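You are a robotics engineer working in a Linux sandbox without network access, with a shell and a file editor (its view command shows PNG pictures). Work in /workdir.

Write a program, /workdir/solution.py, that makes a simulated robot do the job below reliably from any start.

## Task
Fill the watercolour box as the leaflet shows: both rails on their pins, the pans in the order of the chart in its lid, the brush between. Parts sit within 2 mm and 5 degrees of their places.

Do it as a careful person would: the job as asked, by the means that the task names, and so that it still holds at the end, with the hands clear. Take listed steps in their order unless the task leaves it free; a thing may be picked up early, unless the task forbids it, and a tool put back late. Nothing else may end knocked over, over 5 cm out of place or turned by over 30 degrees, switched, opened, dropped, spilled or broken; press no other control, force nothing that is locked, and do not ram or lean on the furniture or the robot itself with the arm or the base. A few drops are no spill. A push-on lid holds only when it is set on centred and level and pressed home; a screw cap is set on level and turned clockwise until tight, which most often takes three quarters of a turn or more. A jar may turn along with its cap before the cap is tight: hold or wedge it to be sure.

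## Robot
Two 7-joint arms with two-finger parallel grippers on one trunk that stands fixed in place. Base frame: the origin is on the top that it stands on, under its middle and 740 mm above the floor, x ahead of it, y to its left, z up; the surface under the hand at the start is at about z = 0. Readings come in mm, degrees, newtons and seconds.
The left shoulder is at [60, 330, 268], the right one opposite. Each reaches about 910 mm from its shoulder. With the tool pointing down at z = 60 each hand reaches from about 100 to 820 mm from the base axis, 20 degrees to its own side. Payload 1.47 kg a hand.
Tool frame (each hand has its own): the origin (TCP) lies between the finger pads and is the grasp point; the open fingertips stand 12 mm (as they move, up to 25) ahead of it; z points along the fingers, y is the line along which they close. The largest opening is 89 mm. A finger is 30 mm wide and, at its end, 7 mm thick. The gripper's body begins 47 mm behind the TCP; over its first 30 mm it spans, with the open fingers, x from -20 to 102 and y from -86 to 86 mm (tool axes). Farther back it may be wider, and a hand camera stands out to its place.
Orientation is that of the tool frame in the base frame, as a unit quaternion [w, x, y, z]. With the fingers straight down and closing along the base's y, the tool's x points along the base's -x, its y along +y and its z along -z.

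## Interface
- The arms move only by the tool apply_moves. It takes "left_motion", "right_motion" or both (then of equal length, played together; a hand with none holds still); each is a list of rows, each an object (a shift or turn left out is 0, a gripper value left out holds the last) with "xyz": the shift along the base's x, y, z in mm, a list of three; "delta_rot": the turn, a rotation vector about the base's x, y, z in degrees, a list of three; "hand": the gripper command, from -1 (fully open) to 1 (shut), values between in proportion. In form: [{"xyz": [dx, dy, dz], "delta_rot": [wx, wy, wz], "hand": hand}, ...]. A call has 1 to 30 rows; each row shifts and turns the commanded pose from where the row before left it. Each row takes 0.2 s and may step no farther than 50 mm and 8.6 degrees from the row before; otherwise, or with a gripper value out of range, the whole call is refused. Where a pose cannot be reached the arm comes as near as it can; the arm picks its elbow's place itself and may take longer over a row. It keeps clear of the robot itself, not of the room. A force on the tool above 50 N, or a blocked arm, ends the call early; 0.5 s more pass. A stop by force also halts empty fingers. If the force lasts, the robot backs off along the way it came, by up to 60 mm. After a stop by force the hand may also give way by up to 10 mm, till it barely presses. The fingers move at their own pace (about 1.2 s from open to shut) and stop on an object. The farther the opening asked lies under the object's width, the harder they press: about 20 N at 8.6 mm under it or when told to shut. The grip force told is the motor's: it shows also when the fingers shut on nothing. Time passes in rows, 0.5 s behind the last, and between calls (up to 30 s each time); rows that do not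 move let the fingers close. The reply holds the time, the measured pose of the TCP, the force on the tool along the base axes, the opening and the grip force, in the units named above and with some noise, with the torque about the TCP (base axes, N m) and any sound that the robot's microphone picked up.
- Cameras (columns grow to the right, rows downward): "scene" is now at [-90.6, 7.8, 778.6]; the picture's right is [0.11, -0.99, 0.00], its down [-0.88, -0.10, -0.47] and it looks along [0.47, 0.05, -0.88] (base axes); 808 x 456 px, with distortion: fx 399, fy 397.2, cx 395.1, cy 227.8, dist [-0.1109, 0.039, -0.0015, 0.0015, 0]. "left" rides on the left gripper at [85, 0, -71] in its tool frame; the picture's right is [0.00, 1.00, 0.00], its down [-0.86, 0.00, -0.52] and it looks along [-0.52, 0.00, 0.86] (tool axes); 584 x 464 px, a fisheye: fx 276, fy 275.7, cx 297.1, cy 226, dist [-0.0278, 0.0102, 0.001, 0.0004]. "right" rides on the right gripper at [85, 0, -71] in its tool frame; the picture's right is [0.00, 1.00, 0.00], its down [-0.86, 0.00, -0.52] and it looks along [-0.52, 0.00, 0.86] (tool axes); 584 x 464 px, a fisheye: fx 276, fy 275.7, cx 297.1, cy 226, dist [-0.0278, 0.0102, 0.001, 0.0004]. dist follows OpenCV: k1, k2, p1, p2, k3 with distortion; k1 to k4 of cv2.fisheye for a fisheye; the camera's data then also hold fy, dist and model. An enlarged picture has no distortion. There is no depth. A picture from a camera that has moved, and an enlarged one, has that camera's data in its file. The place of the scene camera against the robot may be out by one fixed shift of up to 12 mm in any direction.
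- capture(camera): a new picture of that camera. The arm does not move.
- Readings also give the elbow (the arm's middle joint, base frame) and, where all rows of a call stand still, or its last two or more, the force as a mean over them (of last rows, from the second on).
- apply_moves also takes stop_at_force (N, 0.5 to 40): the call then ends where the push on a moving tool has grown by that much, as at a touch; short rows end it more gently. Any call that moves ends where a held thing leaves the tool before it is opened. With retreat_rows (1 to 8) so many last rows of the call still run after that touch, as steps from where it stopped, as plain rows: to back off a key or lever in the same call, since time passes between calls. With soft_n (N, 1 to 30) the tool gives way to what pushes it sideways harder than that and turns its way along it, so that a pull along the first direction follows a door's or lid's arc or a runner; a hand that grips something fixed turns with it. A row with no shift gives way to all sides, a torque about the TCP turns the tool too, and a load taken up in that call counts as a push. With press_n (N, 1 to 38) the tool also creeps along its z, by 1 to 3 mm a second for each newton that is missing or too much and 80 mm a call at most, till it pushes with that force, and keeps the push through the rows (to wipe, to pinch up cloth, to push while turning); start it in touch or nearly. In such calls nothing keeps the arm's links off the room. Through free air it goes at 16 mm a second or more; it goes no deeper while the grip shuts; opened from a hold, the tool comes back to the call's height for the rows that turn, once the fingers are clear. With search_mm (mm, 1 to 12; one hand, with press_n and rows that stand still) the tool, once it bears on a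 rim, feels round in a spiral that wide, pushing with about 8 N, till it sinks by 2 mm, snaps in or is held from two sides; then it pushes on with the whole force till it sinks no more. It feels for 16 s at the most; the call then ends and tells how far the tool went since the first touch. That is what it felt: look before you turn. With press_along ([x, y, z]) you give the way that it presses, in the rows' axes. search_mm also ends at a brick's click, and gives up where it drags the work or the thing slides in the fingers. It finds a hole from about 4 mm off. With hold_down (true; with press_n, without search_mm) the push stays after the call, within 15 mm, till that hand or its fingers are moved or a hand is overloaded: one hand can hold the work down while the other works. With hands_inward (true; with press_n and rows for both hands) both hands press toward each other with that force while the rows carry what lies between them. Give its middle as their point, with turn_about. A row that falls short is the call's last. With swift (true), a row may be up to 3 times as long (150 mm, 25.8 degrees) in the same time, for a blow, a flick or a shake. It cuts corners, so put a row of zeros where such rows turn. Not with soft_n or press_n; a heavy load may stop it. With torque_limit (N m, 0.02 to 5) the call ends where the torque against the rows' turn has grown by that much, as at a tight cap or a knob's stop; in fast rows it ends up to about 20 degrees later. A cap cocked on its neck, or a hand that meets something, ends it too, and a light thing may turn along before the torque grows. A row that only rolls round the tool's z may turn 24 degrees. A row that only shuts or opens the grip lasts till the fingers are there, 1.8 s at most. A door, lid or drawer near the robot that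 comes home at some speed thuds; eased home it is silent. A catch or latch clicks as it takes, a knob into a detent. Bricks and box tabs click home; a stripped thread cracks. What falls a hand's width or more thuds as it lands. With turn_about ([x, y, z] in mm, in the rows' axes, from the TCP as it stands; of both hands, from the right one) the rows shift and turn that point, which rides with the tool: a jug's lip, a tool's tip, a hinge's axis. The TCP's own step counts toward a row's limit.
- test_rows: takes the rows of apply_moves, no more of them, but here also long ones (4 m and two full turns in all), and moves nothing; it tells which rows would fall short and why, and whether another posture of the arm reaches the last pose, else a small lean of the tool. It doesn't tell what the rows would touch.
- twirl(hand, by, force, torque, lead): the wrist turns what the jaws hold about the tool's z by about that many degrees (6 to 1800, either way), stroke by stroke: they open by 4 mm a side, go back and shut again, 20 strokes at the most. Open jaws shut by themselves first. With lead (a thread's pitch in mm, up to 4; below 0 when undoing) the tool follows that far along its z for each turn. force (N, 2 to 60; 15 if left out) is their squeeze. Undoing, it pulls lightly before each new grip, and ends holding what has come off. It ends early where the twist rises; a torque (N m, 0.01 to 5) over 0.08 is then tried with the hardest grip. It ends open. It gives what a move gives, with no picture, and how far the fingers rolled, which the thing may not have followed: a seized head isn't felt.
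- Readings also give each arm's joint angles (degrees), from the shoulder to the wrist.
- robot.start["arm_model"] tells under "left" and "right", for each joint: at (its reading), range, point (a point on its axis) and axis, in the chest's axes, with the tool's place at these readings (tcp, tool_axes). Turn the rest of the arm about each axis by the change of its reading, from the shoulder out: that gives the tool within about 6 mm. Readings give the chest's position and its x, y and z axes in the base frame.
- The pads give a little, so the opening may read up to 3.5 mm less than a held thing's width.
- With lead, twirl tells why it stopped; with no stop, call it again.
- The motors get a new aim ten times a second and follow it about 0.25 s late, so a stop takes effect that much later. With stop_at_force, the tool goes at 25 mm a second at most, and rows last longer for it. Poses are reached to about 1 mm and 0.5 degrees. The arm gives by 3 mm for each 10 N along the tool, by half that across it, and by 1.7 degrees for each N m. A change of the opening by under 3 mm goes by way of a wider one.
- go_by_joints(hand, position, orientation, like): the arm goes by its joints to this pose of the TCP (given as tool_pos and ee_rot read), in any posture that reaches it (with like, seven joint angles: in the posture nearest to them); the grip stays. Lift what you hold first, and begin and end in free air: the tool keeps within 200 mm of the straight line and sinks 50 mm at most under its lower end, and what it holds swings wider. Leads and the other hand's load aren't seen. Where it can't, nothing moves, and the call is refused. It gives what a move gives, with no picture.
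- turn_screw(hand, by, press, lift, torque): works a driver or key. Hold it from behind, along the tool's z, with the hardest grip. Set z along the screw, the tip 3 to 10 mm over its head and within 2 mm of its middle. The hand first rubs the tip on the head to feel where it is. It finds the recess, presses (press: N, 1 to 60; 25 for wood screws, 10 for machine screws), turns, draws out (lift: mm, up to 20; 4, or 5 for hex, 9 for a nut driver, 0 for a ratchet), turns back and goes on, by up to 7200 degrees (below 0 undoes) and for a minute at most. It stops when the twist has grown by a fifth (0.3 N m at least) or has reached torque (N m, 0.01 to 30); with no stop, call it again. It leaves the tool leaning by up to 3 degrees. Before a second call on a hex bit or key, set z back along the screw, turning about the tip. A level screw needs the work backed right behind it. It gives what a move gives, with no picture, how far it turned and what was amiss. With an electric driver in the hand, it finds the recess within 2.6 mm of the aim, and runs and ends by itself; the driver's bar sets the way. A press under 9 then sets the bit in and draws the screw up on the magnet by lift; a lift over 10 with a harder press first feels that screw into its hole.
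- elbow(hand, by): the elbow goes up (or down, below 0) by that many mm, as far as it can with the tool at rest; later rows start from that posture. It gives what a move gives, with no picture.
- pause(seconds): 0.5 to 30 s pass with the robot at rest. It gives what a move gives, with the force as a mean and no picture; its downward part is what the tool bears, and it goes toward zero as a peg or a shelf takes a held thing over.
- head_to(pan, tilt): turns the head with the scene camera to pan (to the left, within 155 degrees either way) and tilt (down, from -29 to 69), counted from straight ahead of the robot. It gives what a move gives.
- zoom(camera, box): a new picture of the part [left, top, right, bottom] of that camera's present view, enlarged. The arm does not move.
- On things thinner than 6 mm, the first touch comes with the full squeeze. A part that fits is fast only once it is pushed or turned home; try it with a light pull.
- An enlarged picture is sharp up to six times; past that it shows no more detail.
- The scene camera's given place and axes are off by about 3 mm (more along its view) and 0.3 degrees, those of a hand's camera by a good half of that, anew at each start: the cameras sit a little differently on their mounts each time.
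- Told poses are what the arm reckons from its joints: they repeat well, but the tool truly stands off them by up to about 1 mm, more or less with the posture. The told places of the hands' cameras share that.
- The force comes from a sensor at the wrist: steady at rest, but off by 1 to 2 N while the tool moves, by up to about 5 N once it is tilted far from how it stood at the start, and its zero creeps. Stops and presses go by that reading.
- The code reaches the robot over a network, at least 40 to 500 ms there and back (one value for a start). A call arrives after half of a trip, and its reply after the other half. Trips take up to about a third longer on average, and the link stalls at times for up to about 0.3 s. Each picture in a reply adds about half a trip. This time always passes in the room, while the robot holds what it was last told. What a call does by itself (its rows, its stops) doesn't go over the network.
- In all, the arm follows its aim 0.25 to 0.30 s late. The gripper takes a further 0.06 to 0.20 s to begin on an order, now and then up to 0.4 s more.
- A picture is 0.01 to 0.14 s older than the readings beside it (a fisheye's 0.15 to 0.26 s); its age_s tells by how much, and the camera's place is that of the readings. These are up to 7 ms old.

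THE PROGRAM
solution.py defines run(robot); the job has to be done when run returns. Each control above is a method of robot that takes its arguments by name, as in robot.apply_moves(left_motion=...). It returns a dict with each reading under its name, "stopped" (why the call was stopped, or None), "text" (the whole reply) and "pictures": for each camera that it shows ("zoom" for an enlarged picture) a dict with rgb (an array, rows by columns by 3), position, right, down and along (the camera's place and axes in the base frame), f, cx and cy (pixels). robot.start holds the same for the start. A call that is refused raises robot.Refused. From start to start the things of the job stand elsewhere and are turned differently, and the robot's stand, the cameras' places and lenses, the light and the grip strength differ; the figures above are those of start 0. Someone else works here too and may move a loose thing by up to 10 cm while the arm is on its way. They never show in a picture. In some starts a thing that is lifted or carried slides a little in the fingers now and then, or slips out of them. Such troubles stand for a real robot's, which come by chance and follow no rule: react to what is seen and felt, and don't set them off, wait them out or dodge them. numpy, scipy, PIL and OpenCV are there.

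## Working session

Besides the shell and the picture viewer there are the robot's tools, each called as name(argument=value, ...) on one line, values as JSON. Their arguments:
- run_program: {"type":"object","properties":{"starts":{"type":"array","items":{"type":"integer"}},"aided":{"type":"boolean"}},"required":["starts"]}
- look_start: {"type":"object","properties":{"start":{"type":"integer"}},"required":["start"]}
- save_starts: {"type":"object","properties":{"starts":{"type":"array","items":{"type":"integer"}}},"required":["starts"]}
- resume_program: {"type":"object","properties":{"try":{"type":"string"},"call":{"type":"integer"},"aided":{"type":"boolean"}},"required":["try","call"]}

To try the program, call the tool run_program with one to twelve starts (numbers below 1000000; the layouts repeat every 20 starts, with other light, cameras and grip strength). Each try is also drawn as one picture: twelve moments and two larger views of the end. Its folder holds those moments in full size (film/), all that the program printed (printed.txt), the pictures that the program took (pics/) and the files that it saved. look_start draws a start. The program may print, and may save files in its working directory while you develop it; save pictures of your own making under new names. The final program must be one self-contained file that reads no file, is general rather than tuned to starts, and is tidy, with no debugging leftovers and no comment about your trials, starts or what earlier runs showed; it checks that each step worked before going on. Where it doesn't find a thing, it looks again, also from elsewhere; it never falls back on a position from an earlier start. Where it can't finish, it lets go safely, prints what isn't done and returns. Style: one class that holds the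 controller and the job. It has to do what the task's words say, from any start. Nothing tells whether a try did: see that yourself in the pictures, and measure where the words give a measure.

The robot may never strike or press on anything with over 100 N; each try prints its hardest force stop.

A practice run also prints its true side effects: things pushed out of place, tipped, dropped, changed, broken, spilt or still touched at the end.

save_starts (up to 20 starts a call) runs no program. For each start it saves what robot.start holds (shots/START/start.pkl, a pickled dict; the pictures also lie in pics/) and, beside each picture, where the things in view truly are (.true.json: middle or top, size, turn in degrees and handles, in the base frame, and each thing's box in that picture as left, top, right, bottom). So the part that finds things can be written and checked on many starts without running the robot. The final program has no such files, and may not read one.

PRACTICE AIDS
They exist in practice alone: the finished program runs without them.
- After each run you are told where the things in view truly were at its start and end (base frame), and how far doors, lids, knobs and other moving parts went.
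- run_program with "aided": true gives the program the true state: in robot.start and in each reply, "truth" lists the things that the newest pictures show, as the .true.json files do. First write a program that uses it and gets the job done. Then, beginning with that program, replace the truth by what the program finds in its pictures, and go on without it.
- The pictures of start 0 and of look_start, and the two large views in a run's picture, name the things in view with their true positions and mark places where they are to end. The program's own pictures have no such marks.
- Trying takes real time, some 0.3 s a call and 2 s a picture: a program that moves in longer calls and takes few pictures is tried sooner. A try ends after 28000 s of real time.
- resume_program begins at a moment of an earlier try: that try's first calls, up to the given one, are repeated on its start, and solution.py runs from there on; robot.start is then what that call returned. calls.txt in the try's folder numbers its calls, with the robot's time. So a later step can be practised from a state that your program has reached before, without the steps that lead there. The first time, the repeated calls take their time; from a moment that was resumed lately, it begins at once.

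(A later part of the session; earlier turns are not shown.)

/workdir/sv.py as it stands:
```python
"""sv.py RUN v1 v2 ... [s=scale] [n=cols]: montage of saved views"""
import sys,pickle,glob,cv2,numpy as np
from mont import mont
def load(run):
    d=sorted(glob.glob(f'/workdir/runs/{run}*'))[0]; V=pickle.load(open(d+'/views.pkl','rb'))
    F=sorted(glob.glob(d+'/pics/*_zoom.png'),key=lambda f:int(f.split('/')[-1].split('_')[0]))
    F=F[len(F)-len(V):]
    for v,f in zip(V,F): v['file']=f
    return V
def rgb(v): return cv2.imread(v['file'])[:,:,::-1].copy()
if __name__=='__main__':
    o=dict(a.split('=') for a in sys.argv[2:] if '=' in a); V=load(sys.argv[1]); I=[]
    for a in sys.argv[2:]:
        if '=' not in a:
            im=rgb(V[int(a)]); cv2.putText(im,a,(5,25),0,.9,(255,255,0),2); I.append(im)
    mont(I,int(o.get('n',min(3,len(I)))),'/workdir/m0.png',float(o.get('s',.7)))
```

```bash
cd /workdir && python3 - <<'E'
import glob,cv2,numpy as np
ims=[]
for s in range(100,110):
    f=sorted(glob.glob(f'/workdir/runs/038_start{s}/pics/*zoom*.png'))
    im=cv2.imread(f[-2]); h,w=im.shape[:2]; k=min(480/w,420/h); im=cv2.resize(im,None,fx=k,fy=k,interpolation=cv2.INTER_AREA)
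    c=np.zeros((420,480,3),np.uint8); c[:im.shape[0],:im.shape[1]]=im; cv2.putText(c,str(s),(5,25),0,.8,(0,255,255),2); ims.append(c)
ims+= [np.zeros_like(ims[0])]*2
cv2.imwrite('m38.png',np.vstack([np.hstack(ims[i:i+4]) for i in (0,4,8)]))
E
cat runs/038_start100/pics/609_zoom.json | head -c 900; sed -n 1,40p off.py
```

```text
{"position": [339.2, 161.2, 134.2], "right": [0.9834, -0.1814, -0.0011], "down": [-0.1522, -0.8282, 0.5394], "along": [-0.0988, -0.5303, -0.842], "f": 309.9, "cx": 270.7, "cy": 354.4, "age_s": 0.22}import pickle,glob,re,sys
exec(open('/workdir/final.py').read())
from sv import load,rgb
np.set_printoptions(precision=2,suppress=True,linewidth=190)
s=BoxFiller.__new__(BoxFiller)
def mk(d):
    v=s.view_of(dict(rgb=rgb(d),f=d['f'],cx=d['centre'][0],cy=d['centre'][1]),d['T']); v.blocks=d['blocks']; v.tool=d['tool']; v.box=d.get('box'); v.plane=TABLE[0] if d.get('plane') is None else d['plane']; v.span=d.get('span') or TABLE[2][:2]; return v
def brief(T): return np.r_[T[:3,3],yaw_of(T)]
def logged(run,pat):
    out=[]
    for l in open(sorted(glob.glob(f'/workdir/runs/{run}*'))[0]+'/log.txt'):
        m=re.search(pat+r' \[([^\]]*)\]',l)
        if m: a=[float(x) for x in m.group(2).split()]; out.append((int(m.group(1)),pose(a[:3],a[3])))
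    return out
s.chart=None; s.done=set(); s.loose=[]; s.blocked=[]; s.idle=0; s.tried=[]
```

View /workdir/m38.png

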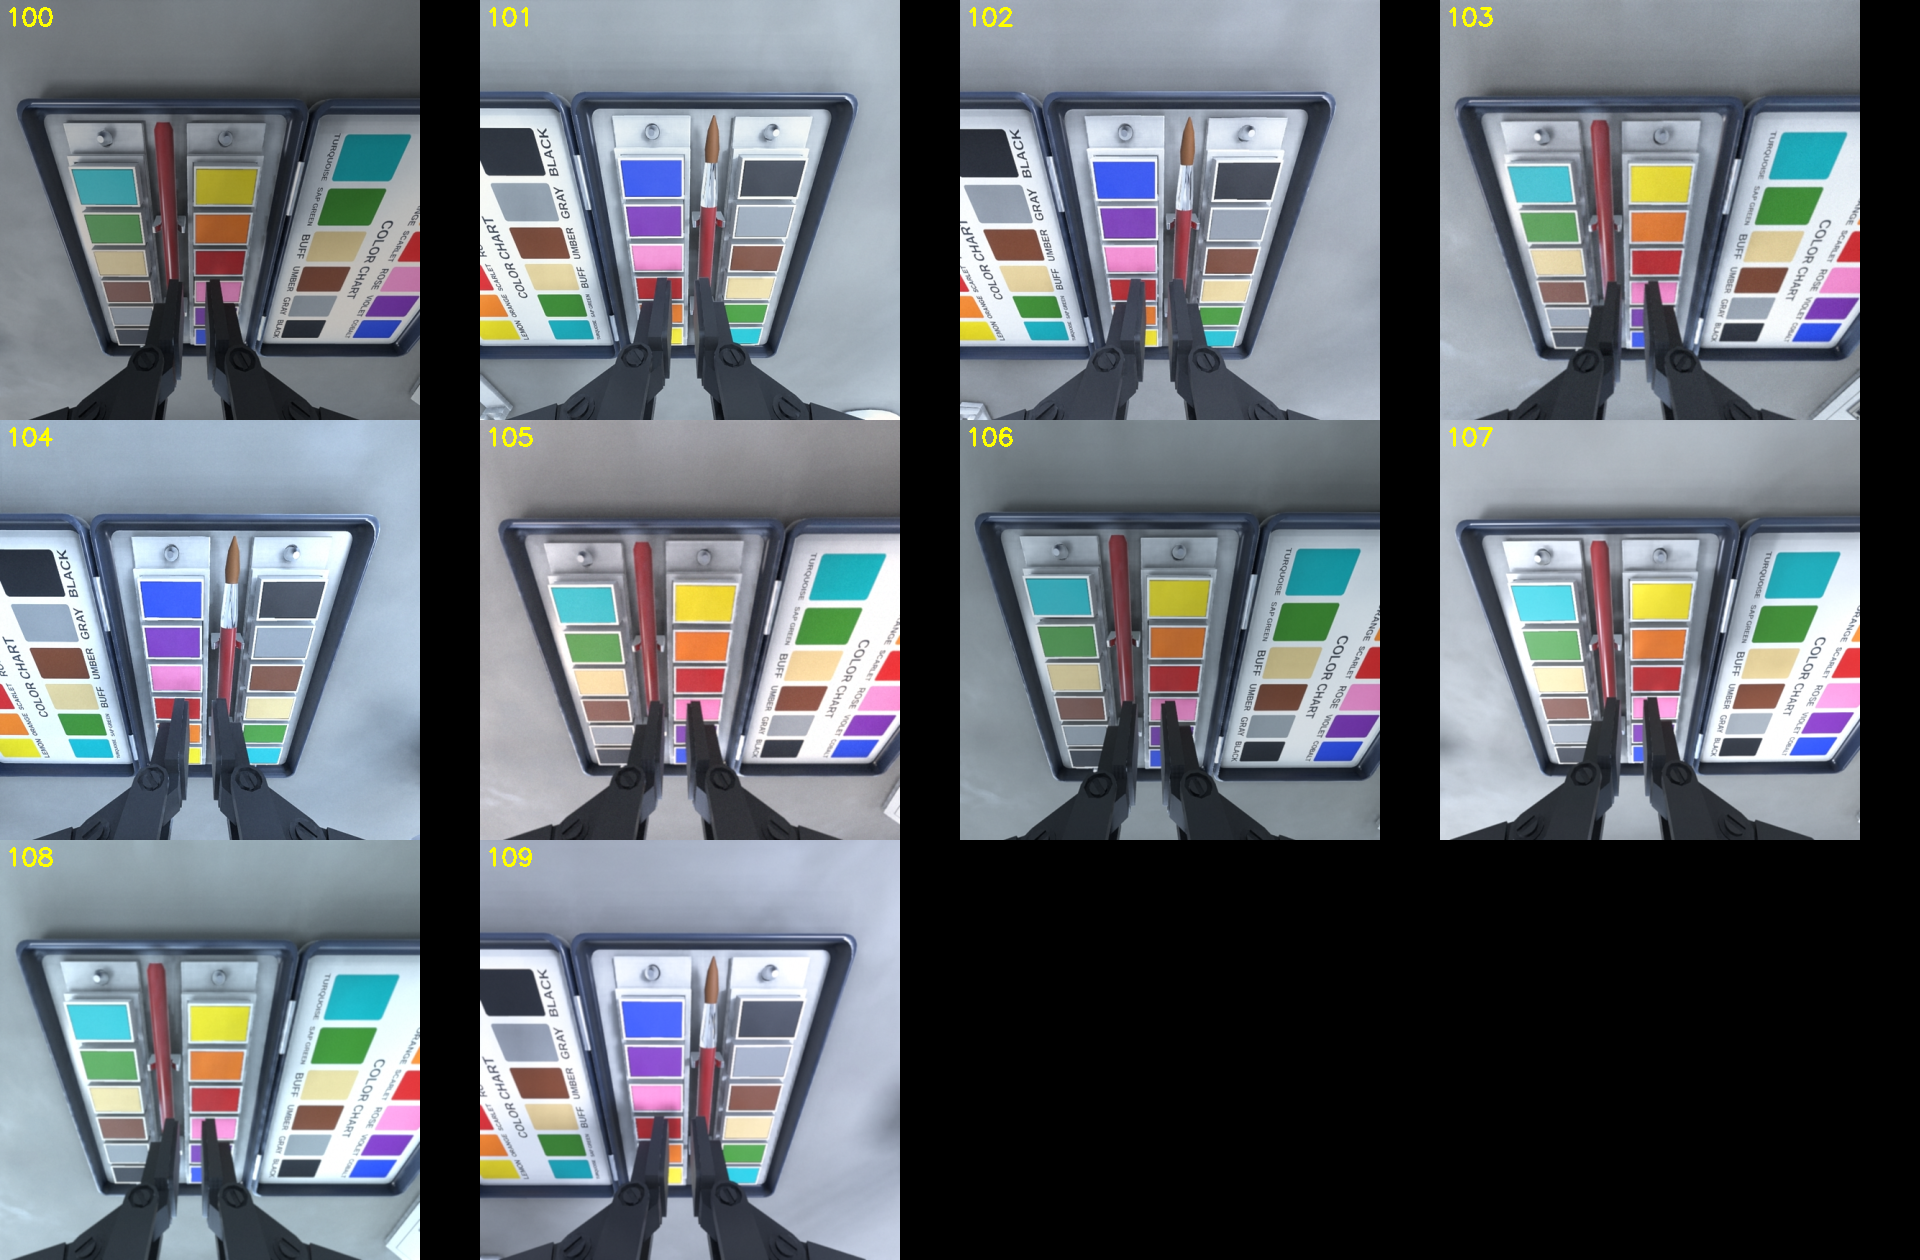

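run_program(starts=[110,111,112,113,114,115,116,117,118,119])

```text
start 110: the program ran to its end; ended at 997 s after 629 calls; force stops 0; side effects: none; picture: runs/039_start110/film.png
truly, at the start (base frame, mm): watercolour box middle [303.0, 70.0, 10.0], turned -89.0 degrees; pan rail middle [435.0, 263.0, 4.0], turned -90.0 degrees; pan rail middle [422.0, -131.0, 4.0], turned -88.0 degrees; yellow paint pan middle [185.0, 164.0, 7.0], turned -56.0 degrees; orange paint pan middle [347.0, -95.0, 7.0], turned -100.0 degrees; red paint pan middle [291.0, -160.0, 7.0], turned -117.0 degrees; pink paint pan middle [174.0, 209.0, 7.0], turned -95.0 degrees; purple paint pan middle [288.0, 275.0, 7.0], turned 12.0 degrees; blue paint pan middle [168.0, -114.0, 7.0], turned -102.0 degrees; teal paint pan middle [227.0, -121.0, 7.0], turned -77.0 degrees; green paint pan middle [371.0, 245.0, 7.0], turned -67.0 degrees; beige paint pan middle [278.0, 209.0, 7.0], turned 105.0 degrees; brown paint pan middle [152.0, -17.0, 7.0], turned 33.0 degrees; grey paint pan middle [162.0, 278.0, 7.0], turned -86.0 degrees; black paint pan middle [364.0, -210.0, 7.0], turned -11.0 degrees; travel brush middle [489.0, 298.0, 17.0], turned -90.0 degrees
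truly, at the end (base frame, mm): watercolour box middle [303.0, 70.0, 10.0], turned -89.0 degrees; pan rail middle [273.0, 69.0, 8.0], turned -89.0 degrees; pan rail middle [334.0, 71.0, 8.0], turned -89.0 degrees; yellow paint pan middle [333.0, 129.0, 14.0], turned 92.0 degrees; orange paint pan middle [334.0, 106.0, 14.0], turned -89.0 degrees; red paint pan middle [334.0, 82.0, 14.0], turned -89.0 degrees; pink paint pan middle [335.0, 59.0, 14.0], turned -89.0 degrees; purple paint pan middle [335.0, 36.0, 14.0], turned -89.0 degrees; blue paint pan middle [336.0, 12.0, 14.0], turned -89.0 degrees; teal paint pan middle [271.0, 127.0, 14.0], turned -88.0 degrees; green paint pan middle [272.0, 104.0, 14.0], turned -88.0 degrees; beige paint pan middle [272.0, 81.0, 14.0], turned 91.0 degrees; brown paint pan middle [273.0, 57.0, 14.0], turned 91.0 degrees; grey paint pan middle [273.0, 34.0, 14.0], turned -89.0 degrees; black paint pan middle [275.0, 10.0, 14.0], turned 91.0 degrees; travel brush middle [303.0, 70.0, 17.0], turned -89.0 degrees
The box is filled.

start 111: the program ran to its end; ended at 1142 s after 690 calls; force stops 0; side effects: none; picture: runs/039_start111/film.png
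truly, at the start (base frame, mm): watercolour box middle [237.0, 53.0, 10.0], turned -96.0 degrees; pan rail middle [435.0, 263.0, 4.0], turned -90.0 degrees; pan rail middle [491.0, -90.0, 4.0], turned -91.0 degrees; yellow paint pan middle [299.0, 293.0, 7.0], turned -84.0 degrees; orange paint pan middle [414.0, -99.0, 7.0], turned -72.0 degrees; red paint pan middle [301.0, -172.0, 7.0], turned -147.0 degrees; pink paint pan middle [172.0, 186.0, 7.0], turned 87.0 degrees; purple paint pan middle [349.0, 256.0, 7.0], turned -168.0 degrees; blue paint pan middle [156.0, -88.0, 7.0], turned 152.0 degrees; teal paint pan middle [220.0, -170.0, 7.0], turned -112.0 degrees; green paint pan middle [374.0, 188.0, 7.0], turned -80.0 degrees; beige paint pan middle [255.0, 200.0, 7.0], turned -115.0 degrees; brown paint pan middle [318.0, -116.0, 7.0], turned -84.0 degrees; grey paint pan middle [139.0, 253.0, 7.0], turned -80.0 degrees; black paint pan middle [325.0, -221.0, 7.0], turned -96.0 degrees; travel brush middle [493.0, 241.0, 17.0], turned -86.0 degrees
truly, at the end (base frame, mm): watercolour box middle [236.0, 53.0, 10.0], turned -96.0 degrees; pan rail middle [266.0, 50.0, 8.0], turned -96.0 degrees; pan rail middle [206.0, 55.0, 8.0], turned -96.0 degrees; yellow paint pan middle [272.0, 108.0, 14.0], turned -96.0 degrees; orange paint pan middle [270.0, 84.0, 14.0], turned -96.0 degrees; red paint pan middle [268.0, 61.0, 14.0], turned -95.0 degrees; pink paint pan middle [266.0, 38.0, 14.0], turned 84.0 degrees; purple paint pan middle [263.0, 14.0, 14.0], turned -96.0 degrees; blue paint pan middle [260.0, -9.0, 14.0], turned 84.0 degrees; teal paint pan middle [211.0, 114.0, 14.0], turned -96.0 degrees; green paint pan middle [209.0, 90.0, 14.0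], turned -96.0 degrees; beige paint pan middle [207.0, 67.0, 14.0], turned -96.0 degrees; brown paint pan middle [204.0, 43.0, 14.0], turned -96.0 degrees; grey paint pan middle [203.0, 20.0, 14.0], turned -96.0 degrees; black paint pan middle [200.0, -3.0, 14.0], turned -96.0 degrees; travel brush middle [236.0, 52.0, 17.0], turned -96.0 degrees
Trouble: the part is not in the fingers
The box is filled.

start 112: the program ran to its end; ended at 1002 s after 617 calls; force stops 0; side effects: none; picture: runs/039_start112/film.png
truly, at the start (base frame, mm): watercolour box middle [290.0, 64.0, 10.0], turned -86.0 degrees; pan rail middle [435.0, 263.0, 4.0], turned -90.0 degrees; pan rail middle [430.0, -153.0, 4.0], turned -95.0 degrees; yellow paint pan middle [230.0, 321.0, 7.0], turned 31.0 degrees; orange paint pan middle [347.0, -91.0, 7.0], turned -78.0 degrees; red paint pan middle [181.0, -117.0, 7.0], turned -62.0 degrees; pink paint pan middle [129.0, 191.0, 7.0], turned -101.0 degrees; purple paint pan middle [367.0, 277.0, 7.0], turned -61.0 degrees; blue paint pan middle [177.0, 19.0, 7.0], turned -28.0 degrees; teal paint pan middle [172.0, -41.0, 7.0], turned -49.0 degrees; green paint pan middle [367.0, 218.0, 7.0], turned 90.0 degrees; beige paint pan middle [282.0, 244.0, 7.0], turned -127.0 degrees; brown paint pan middle [258.0, -102.0, 7.0], turned -69.0 degrees; grey paint pan middle [192.0, 208.0, 7.0], turned -126.0 degrees; black paint pan middle [343.0, -181.0, 7.0], turned -89.0 degrees; travel brush middle [488.0, 265.0, 17.0], turned -94.0 degrees
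truly, at the end (base frame, mm): watercolour box middle [290.0, 64.0, 10.0], turned -86.0 degrees; pan rail middle [260.0, 62.0, 8.0], turned -86.0 degrees; pan rail middle [320.0, 66.0, 8.0], turned -86.0 degrees; yellow paint pan middle [316.0, 124.0, 14.0], turned 94.0 degrees; orange paint pan middle [317.0, 100.0, 14.0], turned -86.0 degrees; red paint pan middle [319.0, 77.0, 14.0], turned -86.0 degrees; pink paint pan middle [320.0, 54.0, 14.0], turned -86.0 degrees; purple paint pan middle [322.0, 30.0, 14.0], turned -86.0 degrees; blue paint pan middle [324.0, 7.0, 14.0], turned -86.0 degrees; teal paint pan middle [255.0, 120.0, 14.0], turned -86.0 degrees; green paint pan middle [257.0, 97.0, 14.0], turned 94.0 degrees; beige paint pan middle [259.0, 74.0, 14.0], turned -86.0 degrees; brown paint pan middle [261.0, 51.0, 14.0], turned -86.0 degrees; grey paint pan middle [262.0, 27.0, 14.0], turned -86.0 degrees; black paint pan middle [264.0, 4.0, 14.0], turned -86.0 degrees; travel brush middle [290.0, 65.0, 17.0], turned -86.0 degrees
Trouble: a thing is no longer where it was seen
The box is filled.

start 113: the program ran to its end; ended at 938 s after 612 calls; force stops 0; side effects: none; picture: runs/039_start113/film.png
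truly, at the start (base frame, mm): watercolour box middle [263.0, 83.0, 10.0], turned -90.0 degrees; pan rail middle [435.0, 264.0, 4.0], turned -90.0 degrees; pan rail middle [461.0, -136.0, 4.0], turned -88.0 degrees; yellow paint pan middle [342.0, 323.0, 7.0], turned 13.0 degrees; orange paint pan middle [374.0, -107.0, 7.0], turned -84.0 degrees; red paint pan middle [192.0, -57.0, 7.0], turned -62.0 degrees; pink paint pan middle [163.0, 227.0, 7.0], turned -87.0 degrees; purple paint pan middle [271.0, 333.0, 7.0], turned -117.0 degrees; blue paint pan middle [129.0, -71.0, 7.0], turned 9.0 degrees; teal paint pan middle [209.0, -199.0, 7.0], turned 174.0 degrees; green paint pan middle [357.0, 259.0, 7.0], turned -105.0 degrees; beige paint pan middle [255.0, 222.0, 7.0], turned 102.0 degrees; brown paint pan middle [290.0, -80.0, 7.0], turned -87.0 degrees; grey paint pan middle [153.0, 153.0, 7.0], turned -126.0 degrees; black paint pan middle [299.0, -199.0, 7.0], turned -113.0 degrees; travel brush middle [493.0, 259.0, 17.0], turned -101.0 degrees
truly, at the end (base frame, mm): watercolour box middle [263.0, 83.0, 10.0], turned -90.0 degrees; pan rail middle [234.0, 83.0, 8.0], turned -90.0 degrees; pan rail middle [293.0, 82.0, 8.0], turned -90.0 degrees; yellow paint pan middle [294.0, 141.0, 14.0], turned 90.0 degrees; orange paint pan middle [293.0, 117.0, 14.0], turned -90.0 degrees; red paint pan middle [294.0, 94.0, 14.0], turned -90.0 degrees; pink paint pan middle [293.0, 70.0, 14.0], turned 90.0 degrees; purple paint pan middle [294.0, 47.0, 14.0], turned 90.0 degrees; blue paint pan middle [293.0, 24.0, 14.0], turned 90.0 degrees; teal paint pan middle [234.0, 142.0, 14.0], turned 89.0 degrees; green paint pan middle [234.0, 118.0, 14.0],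 turned -90.0 degrees; beige paint pan middle [233.0, 95.0, 14.0], turned 90.0 degrees; brown paint pan middle [233.0, 72.0, 14.0], turned -90.0 degrees; grey paint pan middle [234.0, 48.0, 14.0], turned -90.0 degrees; black paint pan middle [234.0, 25.0, 14.0], turned -90.0 degrees; travel brush middle [263.0, 82.0, 17.0], turned -90.0 degrees
Trouble: a thing is no longer where it was seen
The box is filled.

start 114: the program ran to its end; ended at 1017 s after 667 calls; force stops 0; side effects: none; picture: runs/039_start114/film.png
truly, at the start (base frame, mm): watercolour box middle [270.0, 57.0, 10.0], turned -85.0 degrees; pan rail middle [431.0, 275.0, 4.0], turned -104.0 degrees; pan rail middle [460.0, -139.0, 4.0], turned -112.0 degrees; yellow paint pan middle [176.0, 260.0, 7.0], turned -59.0 degrees; orange paint pan middle [351.0, -123.0, 7.0], turned -84.0 degrees; red paint pan middle [162.0, -130.0, 7.0], turned -96.0 degrees; pink paint pan middle [155.0, 186.0, 7.0], turned 86.0 degrees; purple paint pan middle [287.0, 290.0, 7.0], turned 65.0 degrees; blue paint pan middle [233.0, -110.0, 7.0], turned -123.0 degrees; teal paint pan middle [214.0, -176.0, 7.0], turned -107.0 degrees; green paint pan middle [239.0, 223.0, 7.0], turned -67.0 degrees; beige paint pan middle [307.0, 244.0, 7.0], turned -90.0 degrees; brown paint pan middle [168.0, -85.0, 7.0], turned 12.0 degrees; grey paint pan middle [118.0, 247.0, 7.0], turned -129.0 degrees; black paint pan middle [321.0, -218.0, 7.0], turned 0.0 degrees; travel brush middle [502.0, 293.0, 17.0], turned -89.0 degrees
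truly, at the end (base frame, mm): watercolour box middle [271.0, 57.0, 10.0], turned -85.0 degrees; pan rail middle [301.0, 60.0, 8.0], turned -85.0 degrees; pan rail middle [240.0, 54.0, 8.0], turned -85.0 degrees; yellow paint pan middle [296.0, 118.0, 14.0], turned -85.0 degrees; orange paint pan middle [298.0, 95.0, 14.0], turned -85.0 degrees; red paint pan middle [300.0, 71.0, 14.0], turned 95.0 degrees; pink paint pan middle [302.0, 48.0, 14.0], turned 95.0 degrees; purple paint pan middle [304.0, 25.0, 14.0], turned -85.0 degrees; blue paint pan middle [306.0, 2.0, 14.0], turned -85.0 degrees; teal paint pan middle [235.0, 113.0, 14.0], turned -84.0 degrees; green paint pan middle [237.0, 89.0, 14.0], turned -85.0 degrees; beige paint pan middle [239.0, 66.0, 14.0], turned -85.0 degrees; brown paint pan middle [241.0, 42.0, 14.0], turned 95.0 degrees; grey paint pan middle [244.0, 19.0, 14.0], turned -85.0 degrees; black paint pan middle [245.0, -4.0, 14.0], turned 95.0 degrees; travel brush middle [271.0, 57.0, 17.0], turned -85.0 degrees
The box is filled.

start 115: the program ran to its end; ended at 1044 s after 579 calls; force stops 0; side effects: none; picture: runs/039_start115/film.png
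truly, at the start (base frame, mm): watercolour box middle [288.0, 59.0, 10.0], turned -97.0 degrees; pan rail middle [430.0, 244.0, 4.0], turned -79.0 degrees; pan rail middle [467.0, -159.0, 4.0], turned -94.0 degrees; yellow paint pan middle [303.0, 314.0, 7.0], turned -62.0 degrees; orange paint pan middle [383.0, -90.0, 7.0], turned -81.0 degrees; red paint pan middle [321.0, -173.0, 7.0], turned -100.0 degrees; pink paint pan middle [159.0, 154.0, 7.0], turned -80.0 degrees; purple paint pan middle [357.0, 289.0, 7.0], turned -87.0 degrees; blue paint pan middle [148.0, -95.0, 7.0], turned 174.0 degrees; teal paint pan middle [207.0, -93.0, 7.0], turned -61.0 degrees; green paint pan middle [292.0, 250.0, 7.0], turned -93.0 degrees; beige paint pan middle [361.0, 231.0, 7.0], turned -76.0 degrees; brown paint pan middle [174.0, 14.0, 7.0], turned -64.0 degrees; grey paint pan middle [223.0, 287.0, 7.0], turned -79.0 degrees; black paint pan middle [400.0, -184.0, 7.0], turned -20.0 degrees; travel brush middle [495.0, 289.0, 17.0], turned -90.0 degrees
truly, at the end (base frame, mm): watercolour box middle [287.0, 59.0, 10.0], turned -97.0 degrees; pan rail middle [317.0, 55.0, 8.0], turned -97.0 degrees; pan rail middle [257.0, 62.0, 8.0], turned -97.0 degrees; yellow paint pan middle [324.0, 113.0, 14.0], turned -97.0 degrees; orange paint pan middle [321.0, 89.0, 14.0], turned -97.0 degrees; red paint pan middle [319.0, 66.0, 14.0], turned -97.0 degrees; pink paint pan middle [315.0, 43.0, 14.0], turned -97.0 degrees; purple paint pan middle [313.0, 20.0, 14.0], turned -97.0 degrees; blue paint pan middle [310.0, -3.0, 14.0], turned -97.0 degrees; teal paint pan middle [264.0, 120.0, 14.0], turned -97.0 degrees; green paint pan middle [261.0, 96.0, 14.0],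 turned -97.0 degrees; beige paint pan middle [258.0, 73.0, 14.0], turned -97.0 degrees; brown paint pan middle [256.0, 50.0, 14.0], turned 83.0 degrees; grey paint pan middle [253.0, 26.0, 14.0], turned -97.0 degrees; black paint pan middle [250.0, 3.0, 14.0], turned 83.0 degrees; travel brush middle [287.0, 59.0, 17.0], turned -97.0 degrees
Trouble: a thing is no longer where it was seen
The box is filled.

start 116: the program ran to its end; ended at 963 s after 583 calls; force stops 0; side effects: none; picture: runs/039_start116/film.png
truly, at the start (base frame, mm): watercolour box middle [313.0, 60.0, 10.0], turned -92.0 degrees; pan rail middle [431.0, 262.0, 4.0], turned -91.0 degrees; pan rail middle [452.0, -146.0, 4.0], turned -65.0 degrees; yellow paint pan middle [261.0, 315.0, 7.0], turned -92.0 degrees; orange paint pan middle [362.0, -100.0, 7.0], turned -96.0 degrees; red paint pan middle [293.0, -184.0, 7.0], turned -102.0 degrees; pink paint pan middle [159.0, 153.0, 7.0], turned -111.0 degrees; purple paint pan middle [313.0, 299.0, 7.0], turned -67.0 degrees; blue paint pan middle [207.0, 28.0, 7.0], turned -123.0 degrees; teal paint pan middle [214.0, -171.0, 7.0], turned -77.0 degrees; green paint pan middle [374.0, 230.0, 7.0], turned 11.0 degrees; beige paint pan middle [293.0, 208.0, 7.0], turned -165.0 degrees; brown paint pan middle [303.0, -100.0, 7.0], turned -70.0 degrees; grey paint pan middle [181.0, 218.0, 7.0], turned -134.0 degrees; black paint pan middle [360.0, -197.0, 7.0], turned -97.0 degrees; travel brush middle [494.0, 227.0, 17.0], turned -100.0 degrees
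truly, at the end (base frame, mm): watercolour box middle [312.0, 60.0, 10.0], turned -92.0 degrees; pan rail middle [342.0, 58.0, 8.0], turned -92.0 degrees; pan rail middle [282.0, 60.0, 8.0], turned -92.0 degrees; yellow paint pan middle [344.0, 117.0, 14.0], turned -92.0 degrees; orange paint pan middle [343.0, 93.0, 14.0], turned -92.0 degrees; red paint pan middle [343.0, 70.0, 14.0], turned -92.0 degrees; pink paint pan middle [342.0, 46.0, 14.0], turned -92.0 degrees; purple paint pan middle [341.0, 23.0, 14.0], turned -92.0 degrees; blue paint pan middle [340.0, -1.0, 14.0], turned -92.0 degrees; teal paint pan middle [284.0, 118.0, 14.0], turned -91.0 degrees; green paint pan middle [283.0, 95.0, 14.0], turned 88.0 degrees; beige paint pan middle [282.0, 71.0, 14.0], turned -92.0 degrees; brown paint pan middle [281.0, 48.0, 14.0], turned -92.0 degrees; grey paint pan middle [281.0, 25.0, 14.0], turned 88.0 degrees; black paint pan middle [281.0, 1.0, 14.0], turned -92.0 degrees; travel brush middle [313.0, 60.0, 17.0], turned -92.0 degrees
Trouble: a thing is no longer where it was seen
The box is filled.

start 117: the program ran to its end; ended at 847 s after 572 calls; force stops 0; side effects: none; picture: runs/039_start117/film.png
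truly, at the start (base frame, mm): watercolour box middle [281.0, 52.0, 10.0], turned -93.0 degrees; pan rail middle [440.0, 262.0, 4.0], turned -92.0 degrees; pan rail middle [466.0, -155.0, 4.0], turned -83.0 degrees; yellow paint pan middle [293.0, 314.0, 7.0], turned -88.0 degrees; orange paint pan middle [384.0, -95.0, 7.0], turned -106.0 degrees; red paint pan middle [309.0, -204.0, 7.0], turned -86.0 degrees; pink paint pan middle [233.0, 183.0, 7.0], turned -124.0 degrees; purple paint pan middle [378.0, 280.0, 7.0], turned -78.0 degrees; blue paint pan middle [240.0, -85.0, 7.0], turned -79.0 degrees; teal paint pan middle [318.0, -143.0, 7.0], turned -88.0 degrees; green paint pan middle [341.0, 187.0, 7.0], turned 167.0 degrees; beige paint pan middle [324.0, 241.0, 7.0], turned -61.0 degrees; brown paint pan middle [227.0, -137.0, 7.0], turned -106.0 degrees; grey paint pan middle [158.0, 212.0, 7.0], turned -80.0 degrees; black paint pan middle [296.0, -90.0, 7.0], turned 155.0 degrees; travel brush middle [491.0, 289.0, 17.0], turned -88.0 degrees
truly, at the end (base frame, mm): watercolour box middle [282.0, 52.0, 10.0], turned -93.0 degrees; pan rail middle [312.0, 50.0, 8.0], turned -93.0 degrees; pan rail middle [252.0, 54.0, 8.0], turned -93.0 degrees; yellow paint pan middle [314.0, 108.0, 14.0], turned -93.0 degrees; orange paint pan middle [313.0, 85.0, 14.0], turned -93.0 degrees; red paint pan middle [312.0, 62.0, 14.0], turned -93.0 degrees; pink paint pan middle [311.0, 39.0, 14.0], turned 88.0 degrees; purple paint pan middle [310.0, 15.0, 14.0], turned -93.0 degrees; blue paint pan middle [309.0, -8.0, 14.0], turned -93.0 degrees; teal paint pan middle [255.0, 112.0, 14.0], turned -93.0 degrees; green paint pan middle [253.0, 89.0, 14.0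], turned 87.0 degrees; beige paint pan middle [253.0, 65.0, 14.0], turned -93.0 degrees; brown paint pan middle [252.0, 42.0, 14.0], turned -93.0 degrees; grey paint pan middle [251.0, 19.0, 14.0], turned -92.0 degrees; black paint pan middle [249.0, -5.0, 14.0], turned 87.0 degrees; travel brush middle [282.0, 53.0, 17.0], turned -93.0 degrees
Trouble: a thing is no longer where it was seen
The box is filled.

start 118: the program ran to its end; ended at 1071 s after 590 calls; force stops 0; side effects: none; picture: runs/039_start118/film.png
truly, at the start (base frame, mm): watercolour box middle [241.0, 83.0, 10.0], turned -90.0 degrees; pan rail middle [435.0, 264.0, 4.0], turned -90.0 degrees; pan rail middle [447.0, -132.0, 4.0], turned -93.0 degrees; yellow paint pan middle [308.0, 302.0, 7.0], turned -75.0 degrees; orange paint pan middle [307.0, -45.0, 7.0], turned -105.0 degrees; red paint pan middle [301.0, -203.0, 7.0], turned -69.0 degrees; pink paint pan middle [180.0, 217.0, 7.0], turned -107.0 degrees; purple paint pan middle [368.0, 276.0, 7.0], turned -70.0 degrees; blue paint pan middle [116.0, -25.0, 7.0], turned -114.0 degrees; teal paint pan middle [211.0, -83.0, 7.0], turned -63.0 degrees; green paint pan middle [345.0, 226.0, 7.0], turned -87.0 degrees; beige paint pan middle [290.0, 239.0, 7.0], turned 172.0 degrees; brown paint pan middle [310.0, -130.0, 7.0], turned -103.0 degrees; grey paint pan middle [253.0, 333.0, 7.0], turned 136.0 degrees; black paint pan middle [374.0, -123.0, 7.0], turned -55.0 degrees; travel brush middle [496.0, 281.0, 17.0], turned -86.0 degrees
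truly, at the end (base frame, mm): watercolour box middle [241.0, 83.0, 10.0], turned -90.0 degrees; pan rail middle [211.0, 83.0, 8.0], turned -90.0 degrees; pan rail middle [271.0, 82.0, 8.0], turned -90.0 degrees; yellow paint pan middle [272.0, 141.0, 14.0], turned -90.0 degrees; orange paint pan middle [271.0, 117.0, 14.0], turned -90.0 degrees; red paint pan middle [272.0, 94.0, 14.0], turned -90.0 degrees; pink paint pan middle [272.0, 71.0, 14.0], turned -90.0 degrees; purple paint pan middle [271.0, 47.0, 14.0], turned 90.0 degrees; blue paint pan middle [271.0, 24.0, 14.0], turned -91.0 degrees; teal paint pan middle [211.0, 141.0, 14.0], turned -91.0 degrees; green paint pan middle [211.0, 117.0, 14.0], turned -91.0 degrees; beige paint pan middle [210.0, 94.0, 14.0], turned 89.0 degrees; brown paint pan middle [210.0, 70.0, 14.0], turned -90.0 degrees; grey paint pan middle [211.0, 47.0, 14.0], turned 90.0 degrees; black paint pan middle [210.0, 24.0, 14.0], turned -91.0 degrees; travel brush middle [241.0, 84.0, 17.0], turned -90.0 degrees
Trouble: the part is not in the fingers
The box is filled.

start 119: the program ran to its end; ended at 975 s after 619 calls; force stops 0; side effects: none; picture: runs/039_start119/film.png
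truly, at the start (base frame, mm): watercolour box middle [254.0, 34.0, 10.0], turned -86.0 degrees; pan rail middle [435.0, 263.0, 4.0], turned -90.0 degrees; pan rail middle [416.0, -176.0, 4.0], turned -89.0 degrees; yellow paint pan middle [320.0, 272.0, 7.0], turned -94.0 degrees; orange paint pan middle [351.0, -101.0, 7.0], turned -94.0 degrees; red paint pan middle [306.0, -207.0, 7.0], turned -82.0 degrees; pink paint pan middle [137.0, 184.0, 7.0], turned -106.0 degrees; purple paint pan middle [326.0, 326.0, 7.0], turned -141.0 degrees; blue paint pan middle [118.0, -11.0, 7.0], turned -78.0 degrees; teal paint pan middle [138.0, -122.0, 7.0], turned -121.0 degrees; green paint pan middle [374.0, 191.0, 7.0], turned -102.0 degrees; beige paint pan middle [235.0, 199.0, 7.0], turned -77.0 degrees; brown paint pan middle [191.0, -107.0, 7.0], turned -55.0 degrees; grey paint pan middle [213.0, 288.0, 7.0], turned -130.0 degrees; black paint pan middle [297.0, -140.0, 7.0], turned -66.0 degrees; travel brush middle [492.0, 287.0, 17.0], turned -90.0 degrees
truly, at the end (base frame, mm): watercolour box middle [254.0, 34.0, 10.0], turned -86.0 degrees; pan rail middle [224.0, 32.0, 8.0], turned -86.0 degrees; pan rail middle [284.0, 36.0, 8.0], turned -86.0 degrees; yellow paint pan middle [281.0, 94.0, 14.0], turned -86.0 degrees; orange paint pan middle [282.0, 71.0, 14.0], turned -86.0 degrees; red paint pan middle [284.0, 48.0, 14.0], turned -86.0 degrees; pink paint pan middle [285.0, 24.0, 14.0], turned -86.0 degrees; purple paint pan middle [286.0, 1.0, 14.0], turned -86.0 degrees; blue paint pan middle [288.0, -23.0, 14.0], turned -86.0 degrees; teal paint pan middle [220.0, 90.0, 14.0], turned -86.0 degrees; green paint pan middle [221.0, 67.0, 14.0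], turned -86.0 degrees; beige paint pan middle [223.0, 44.0, 14.0], turned -86.0 degrees; brown paint pan middle [224.0, 20.0, 14.0], turned -86.0 degrees; grey paint pan middle [226.0, -3.0, 14.0], turned -86.0 degrees; black paint pan middle [228.0, -27.0, 14.0], turned -86.0 degrees; travel brush middle [254.0, 35.0, 17.0], turned -86.0 degrees
Trouble: a thing is no longer where it was seen
The box is filled.
```

```bash
cd /workdir && cat > t39.py <<'E'
import numpy as np
D={
110:[(303,70,-89),(273,69),(334,71),(333,129),(334,106),(334,82),(335,59),(335,36),(336,12),(271,127),(272,104),(272,81),(273,57),(273,34),(275,10),(303,70)],
111:[(236,53,-96),(206,55),(266,50),(272,108),(270,84),(268,61),(266,38),(263,14),(260,-9),(211,114),(209,90),(207,67),(204,43),(203,20),(200,-3),(236,52)],
112:[(290,64,-86),(260,62),(320,66),(316,124),(317,100),(319,77),(320,54),(322,30),(324,7),(255,120),(257,97),(259,74),(261,51),(262,27),(264,4),(290,65)],
113:[(263,83,-90),(234,83),(293,82),(294,141),(293,117),(294,94),(293,70),(294,47),(293,24),(234,142),(234,118),(233,95),(233,72),(234,48),(234,25),(263,82)],
114:[(271,57,-85),(240,54),(301,60),(296,118),(298,95),(300,71),(302,48),(304,25),(306,2),(235,113),(237,89),(239,66),(241,42),(244,19),(245,-4),(271,57)],
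115:[(287,59,-97),(257,62),(317,55),(324,113),(321,89),(319,66),(315,43),(313,20),(310,-3),(264,120),(261,96),(258,73),(256,50),(253,26),(250,3),(287,59)],
116:[(312,60,-92),(282,60),(342,58),(344,117),(343,93),(343,70),(342,46),(341,23),(340,-1),(284,118),(283,95),(282,71),(281,48),(281,25),(281,1),(313,60)],
117:[(282,52,-93),(252,54),(312,50),(314,108),(313,85),(312,62),(311,39),(310,15),(309,-8),(255,112),(253,89),(253,65),(252,42),(251,19),(249,-5),(282,53)],
118:[(241,83,-90),(211,83),(271,82),(272,141),(271,117),(272,94),(272,71),(271,47),(271,24),(211,141),(211,117),(210,94),(210,70),(211,47),(210,24),(241,84)],
119:[(254,34,-86),(224,32),(284,36),(281,94),(282,71),(284,48),(285,24),(286,1),(288,-23),(220,90),(221,67),(223,44),(224,20),(226,-3),(228,-27),(254,35)]}
P=np.array([(0,-30.5),(0,30.5)]+[((k-2.5)*23.4,y) for y in (30.5,-30.5) for k in range(6)]+[(0,0)])
for s,d in D.items():
    x,y,a=d[0]; a=np.radians(a); R=np.array([[np.cos(a),-np.sin(a)],[np.sin(a),np.cos(a)]])
    q=(np.array(d[1:])-(x,y))@R-P; e=np.linalg.norm(q,axis=1)
    print(s,'max %.2f at %d'%(e.max(),e.argmax()),'mean',q.mean(0).round(2),'rows',q[2:8].mean(0).round(2),q[8:14].mean(0).round(2),'brush',q[-1].round(2))
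E
python3 t39.py
python3 - <<'E'
import glob,cv2,numpy as np
ims=[]
for s in range(110,120):
    f=sorted(glob.glob(f'/workdir/runs/039_start{s}/pics/*zoom*.png'))
    im=cv2.imread(f[-2]); h,w=im.shape[:2]; k=min(480/w,420/h); im=cv2.resize(im,None,fx=k,fy=k,interpolation=cv2.INTER_AREA)
    c=np.zeros((420,480,3),np.uint8); c[:im.shape[0],:im.shape[1]]=im; cv2.putText(c,str(s),(5,25),0,.8,(0,255,255),2); ims.append(c)
ims+= [np.zeros_like(ims[0])]*2
cv2.imwrite('/workdir/m39.png',np.vstack([np.hstack(ims[i:i+4]) for i in (0,4,8)]))
E
cmp solution.py final.py && cmp solution.py runs/039_start119/solution.py && echo same; grep -n "open(\|pickle\|truth\|imwrite" solution.py; cat runs/03[89]*/printed.txt | sort | uniq -c
```

```text
110 max 1.77 at 13 mean [0.21 0.53] rows [-0.12  1.01] [0.64 0.15] brush [0. 0.]
111 max 1.63 at 12 mean [0.72 0.14] rows [0.46 0.22] [1.02 0.11] brush [0.99 0.1 ]
112 max 1.50 at 3 mean [ 0.11 -0.28] rows [ 0.74 -0.81] [-0.29  0.11] brush [-1.    0.07]
113 max 1.58 at 8 mean [0.33 0.53] rows [0.83 0.  ] [-0.33  1.17] brush [ 1. -0.]
114 max 0.94 at 11 mean [-0.03 -0.4 ] rows [-0.21 -0.37] [ 0.14 -0.46] brush [0. 0.]
115 max 1.96 at 12 mean [0.86 0.11] rows [ 0.64 -0.2 ] [1.34 0.44] brush [0. 0.]
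116 max 2.21 at 13 mean [1.06 0.17] rows [ 0.95 -0.28] [1.38 0.53] brush [-0.03  1.  ]
117 max 1.73 at 2 mean [ 0.01 -0.13] rows [ 0.29 -0.94] [-0.1   0.62] brush [-1.   -0.05]
118 max 1.39 at 11 mean [0.6 0. ] rows [0.67 0.  ] [0.83 0.  ] brush [-1.  0.]
119 max 1.00 at 14 mean [ 0.07 -0.  ] rows [ 0.29 -0.11] [0.05 0.09] brush [-1.    0.07]
same
     20 The box is filled.
      9 Trouble: a thing is no longer where it was seen
      9 Trouble: the part is not in the fingers
```

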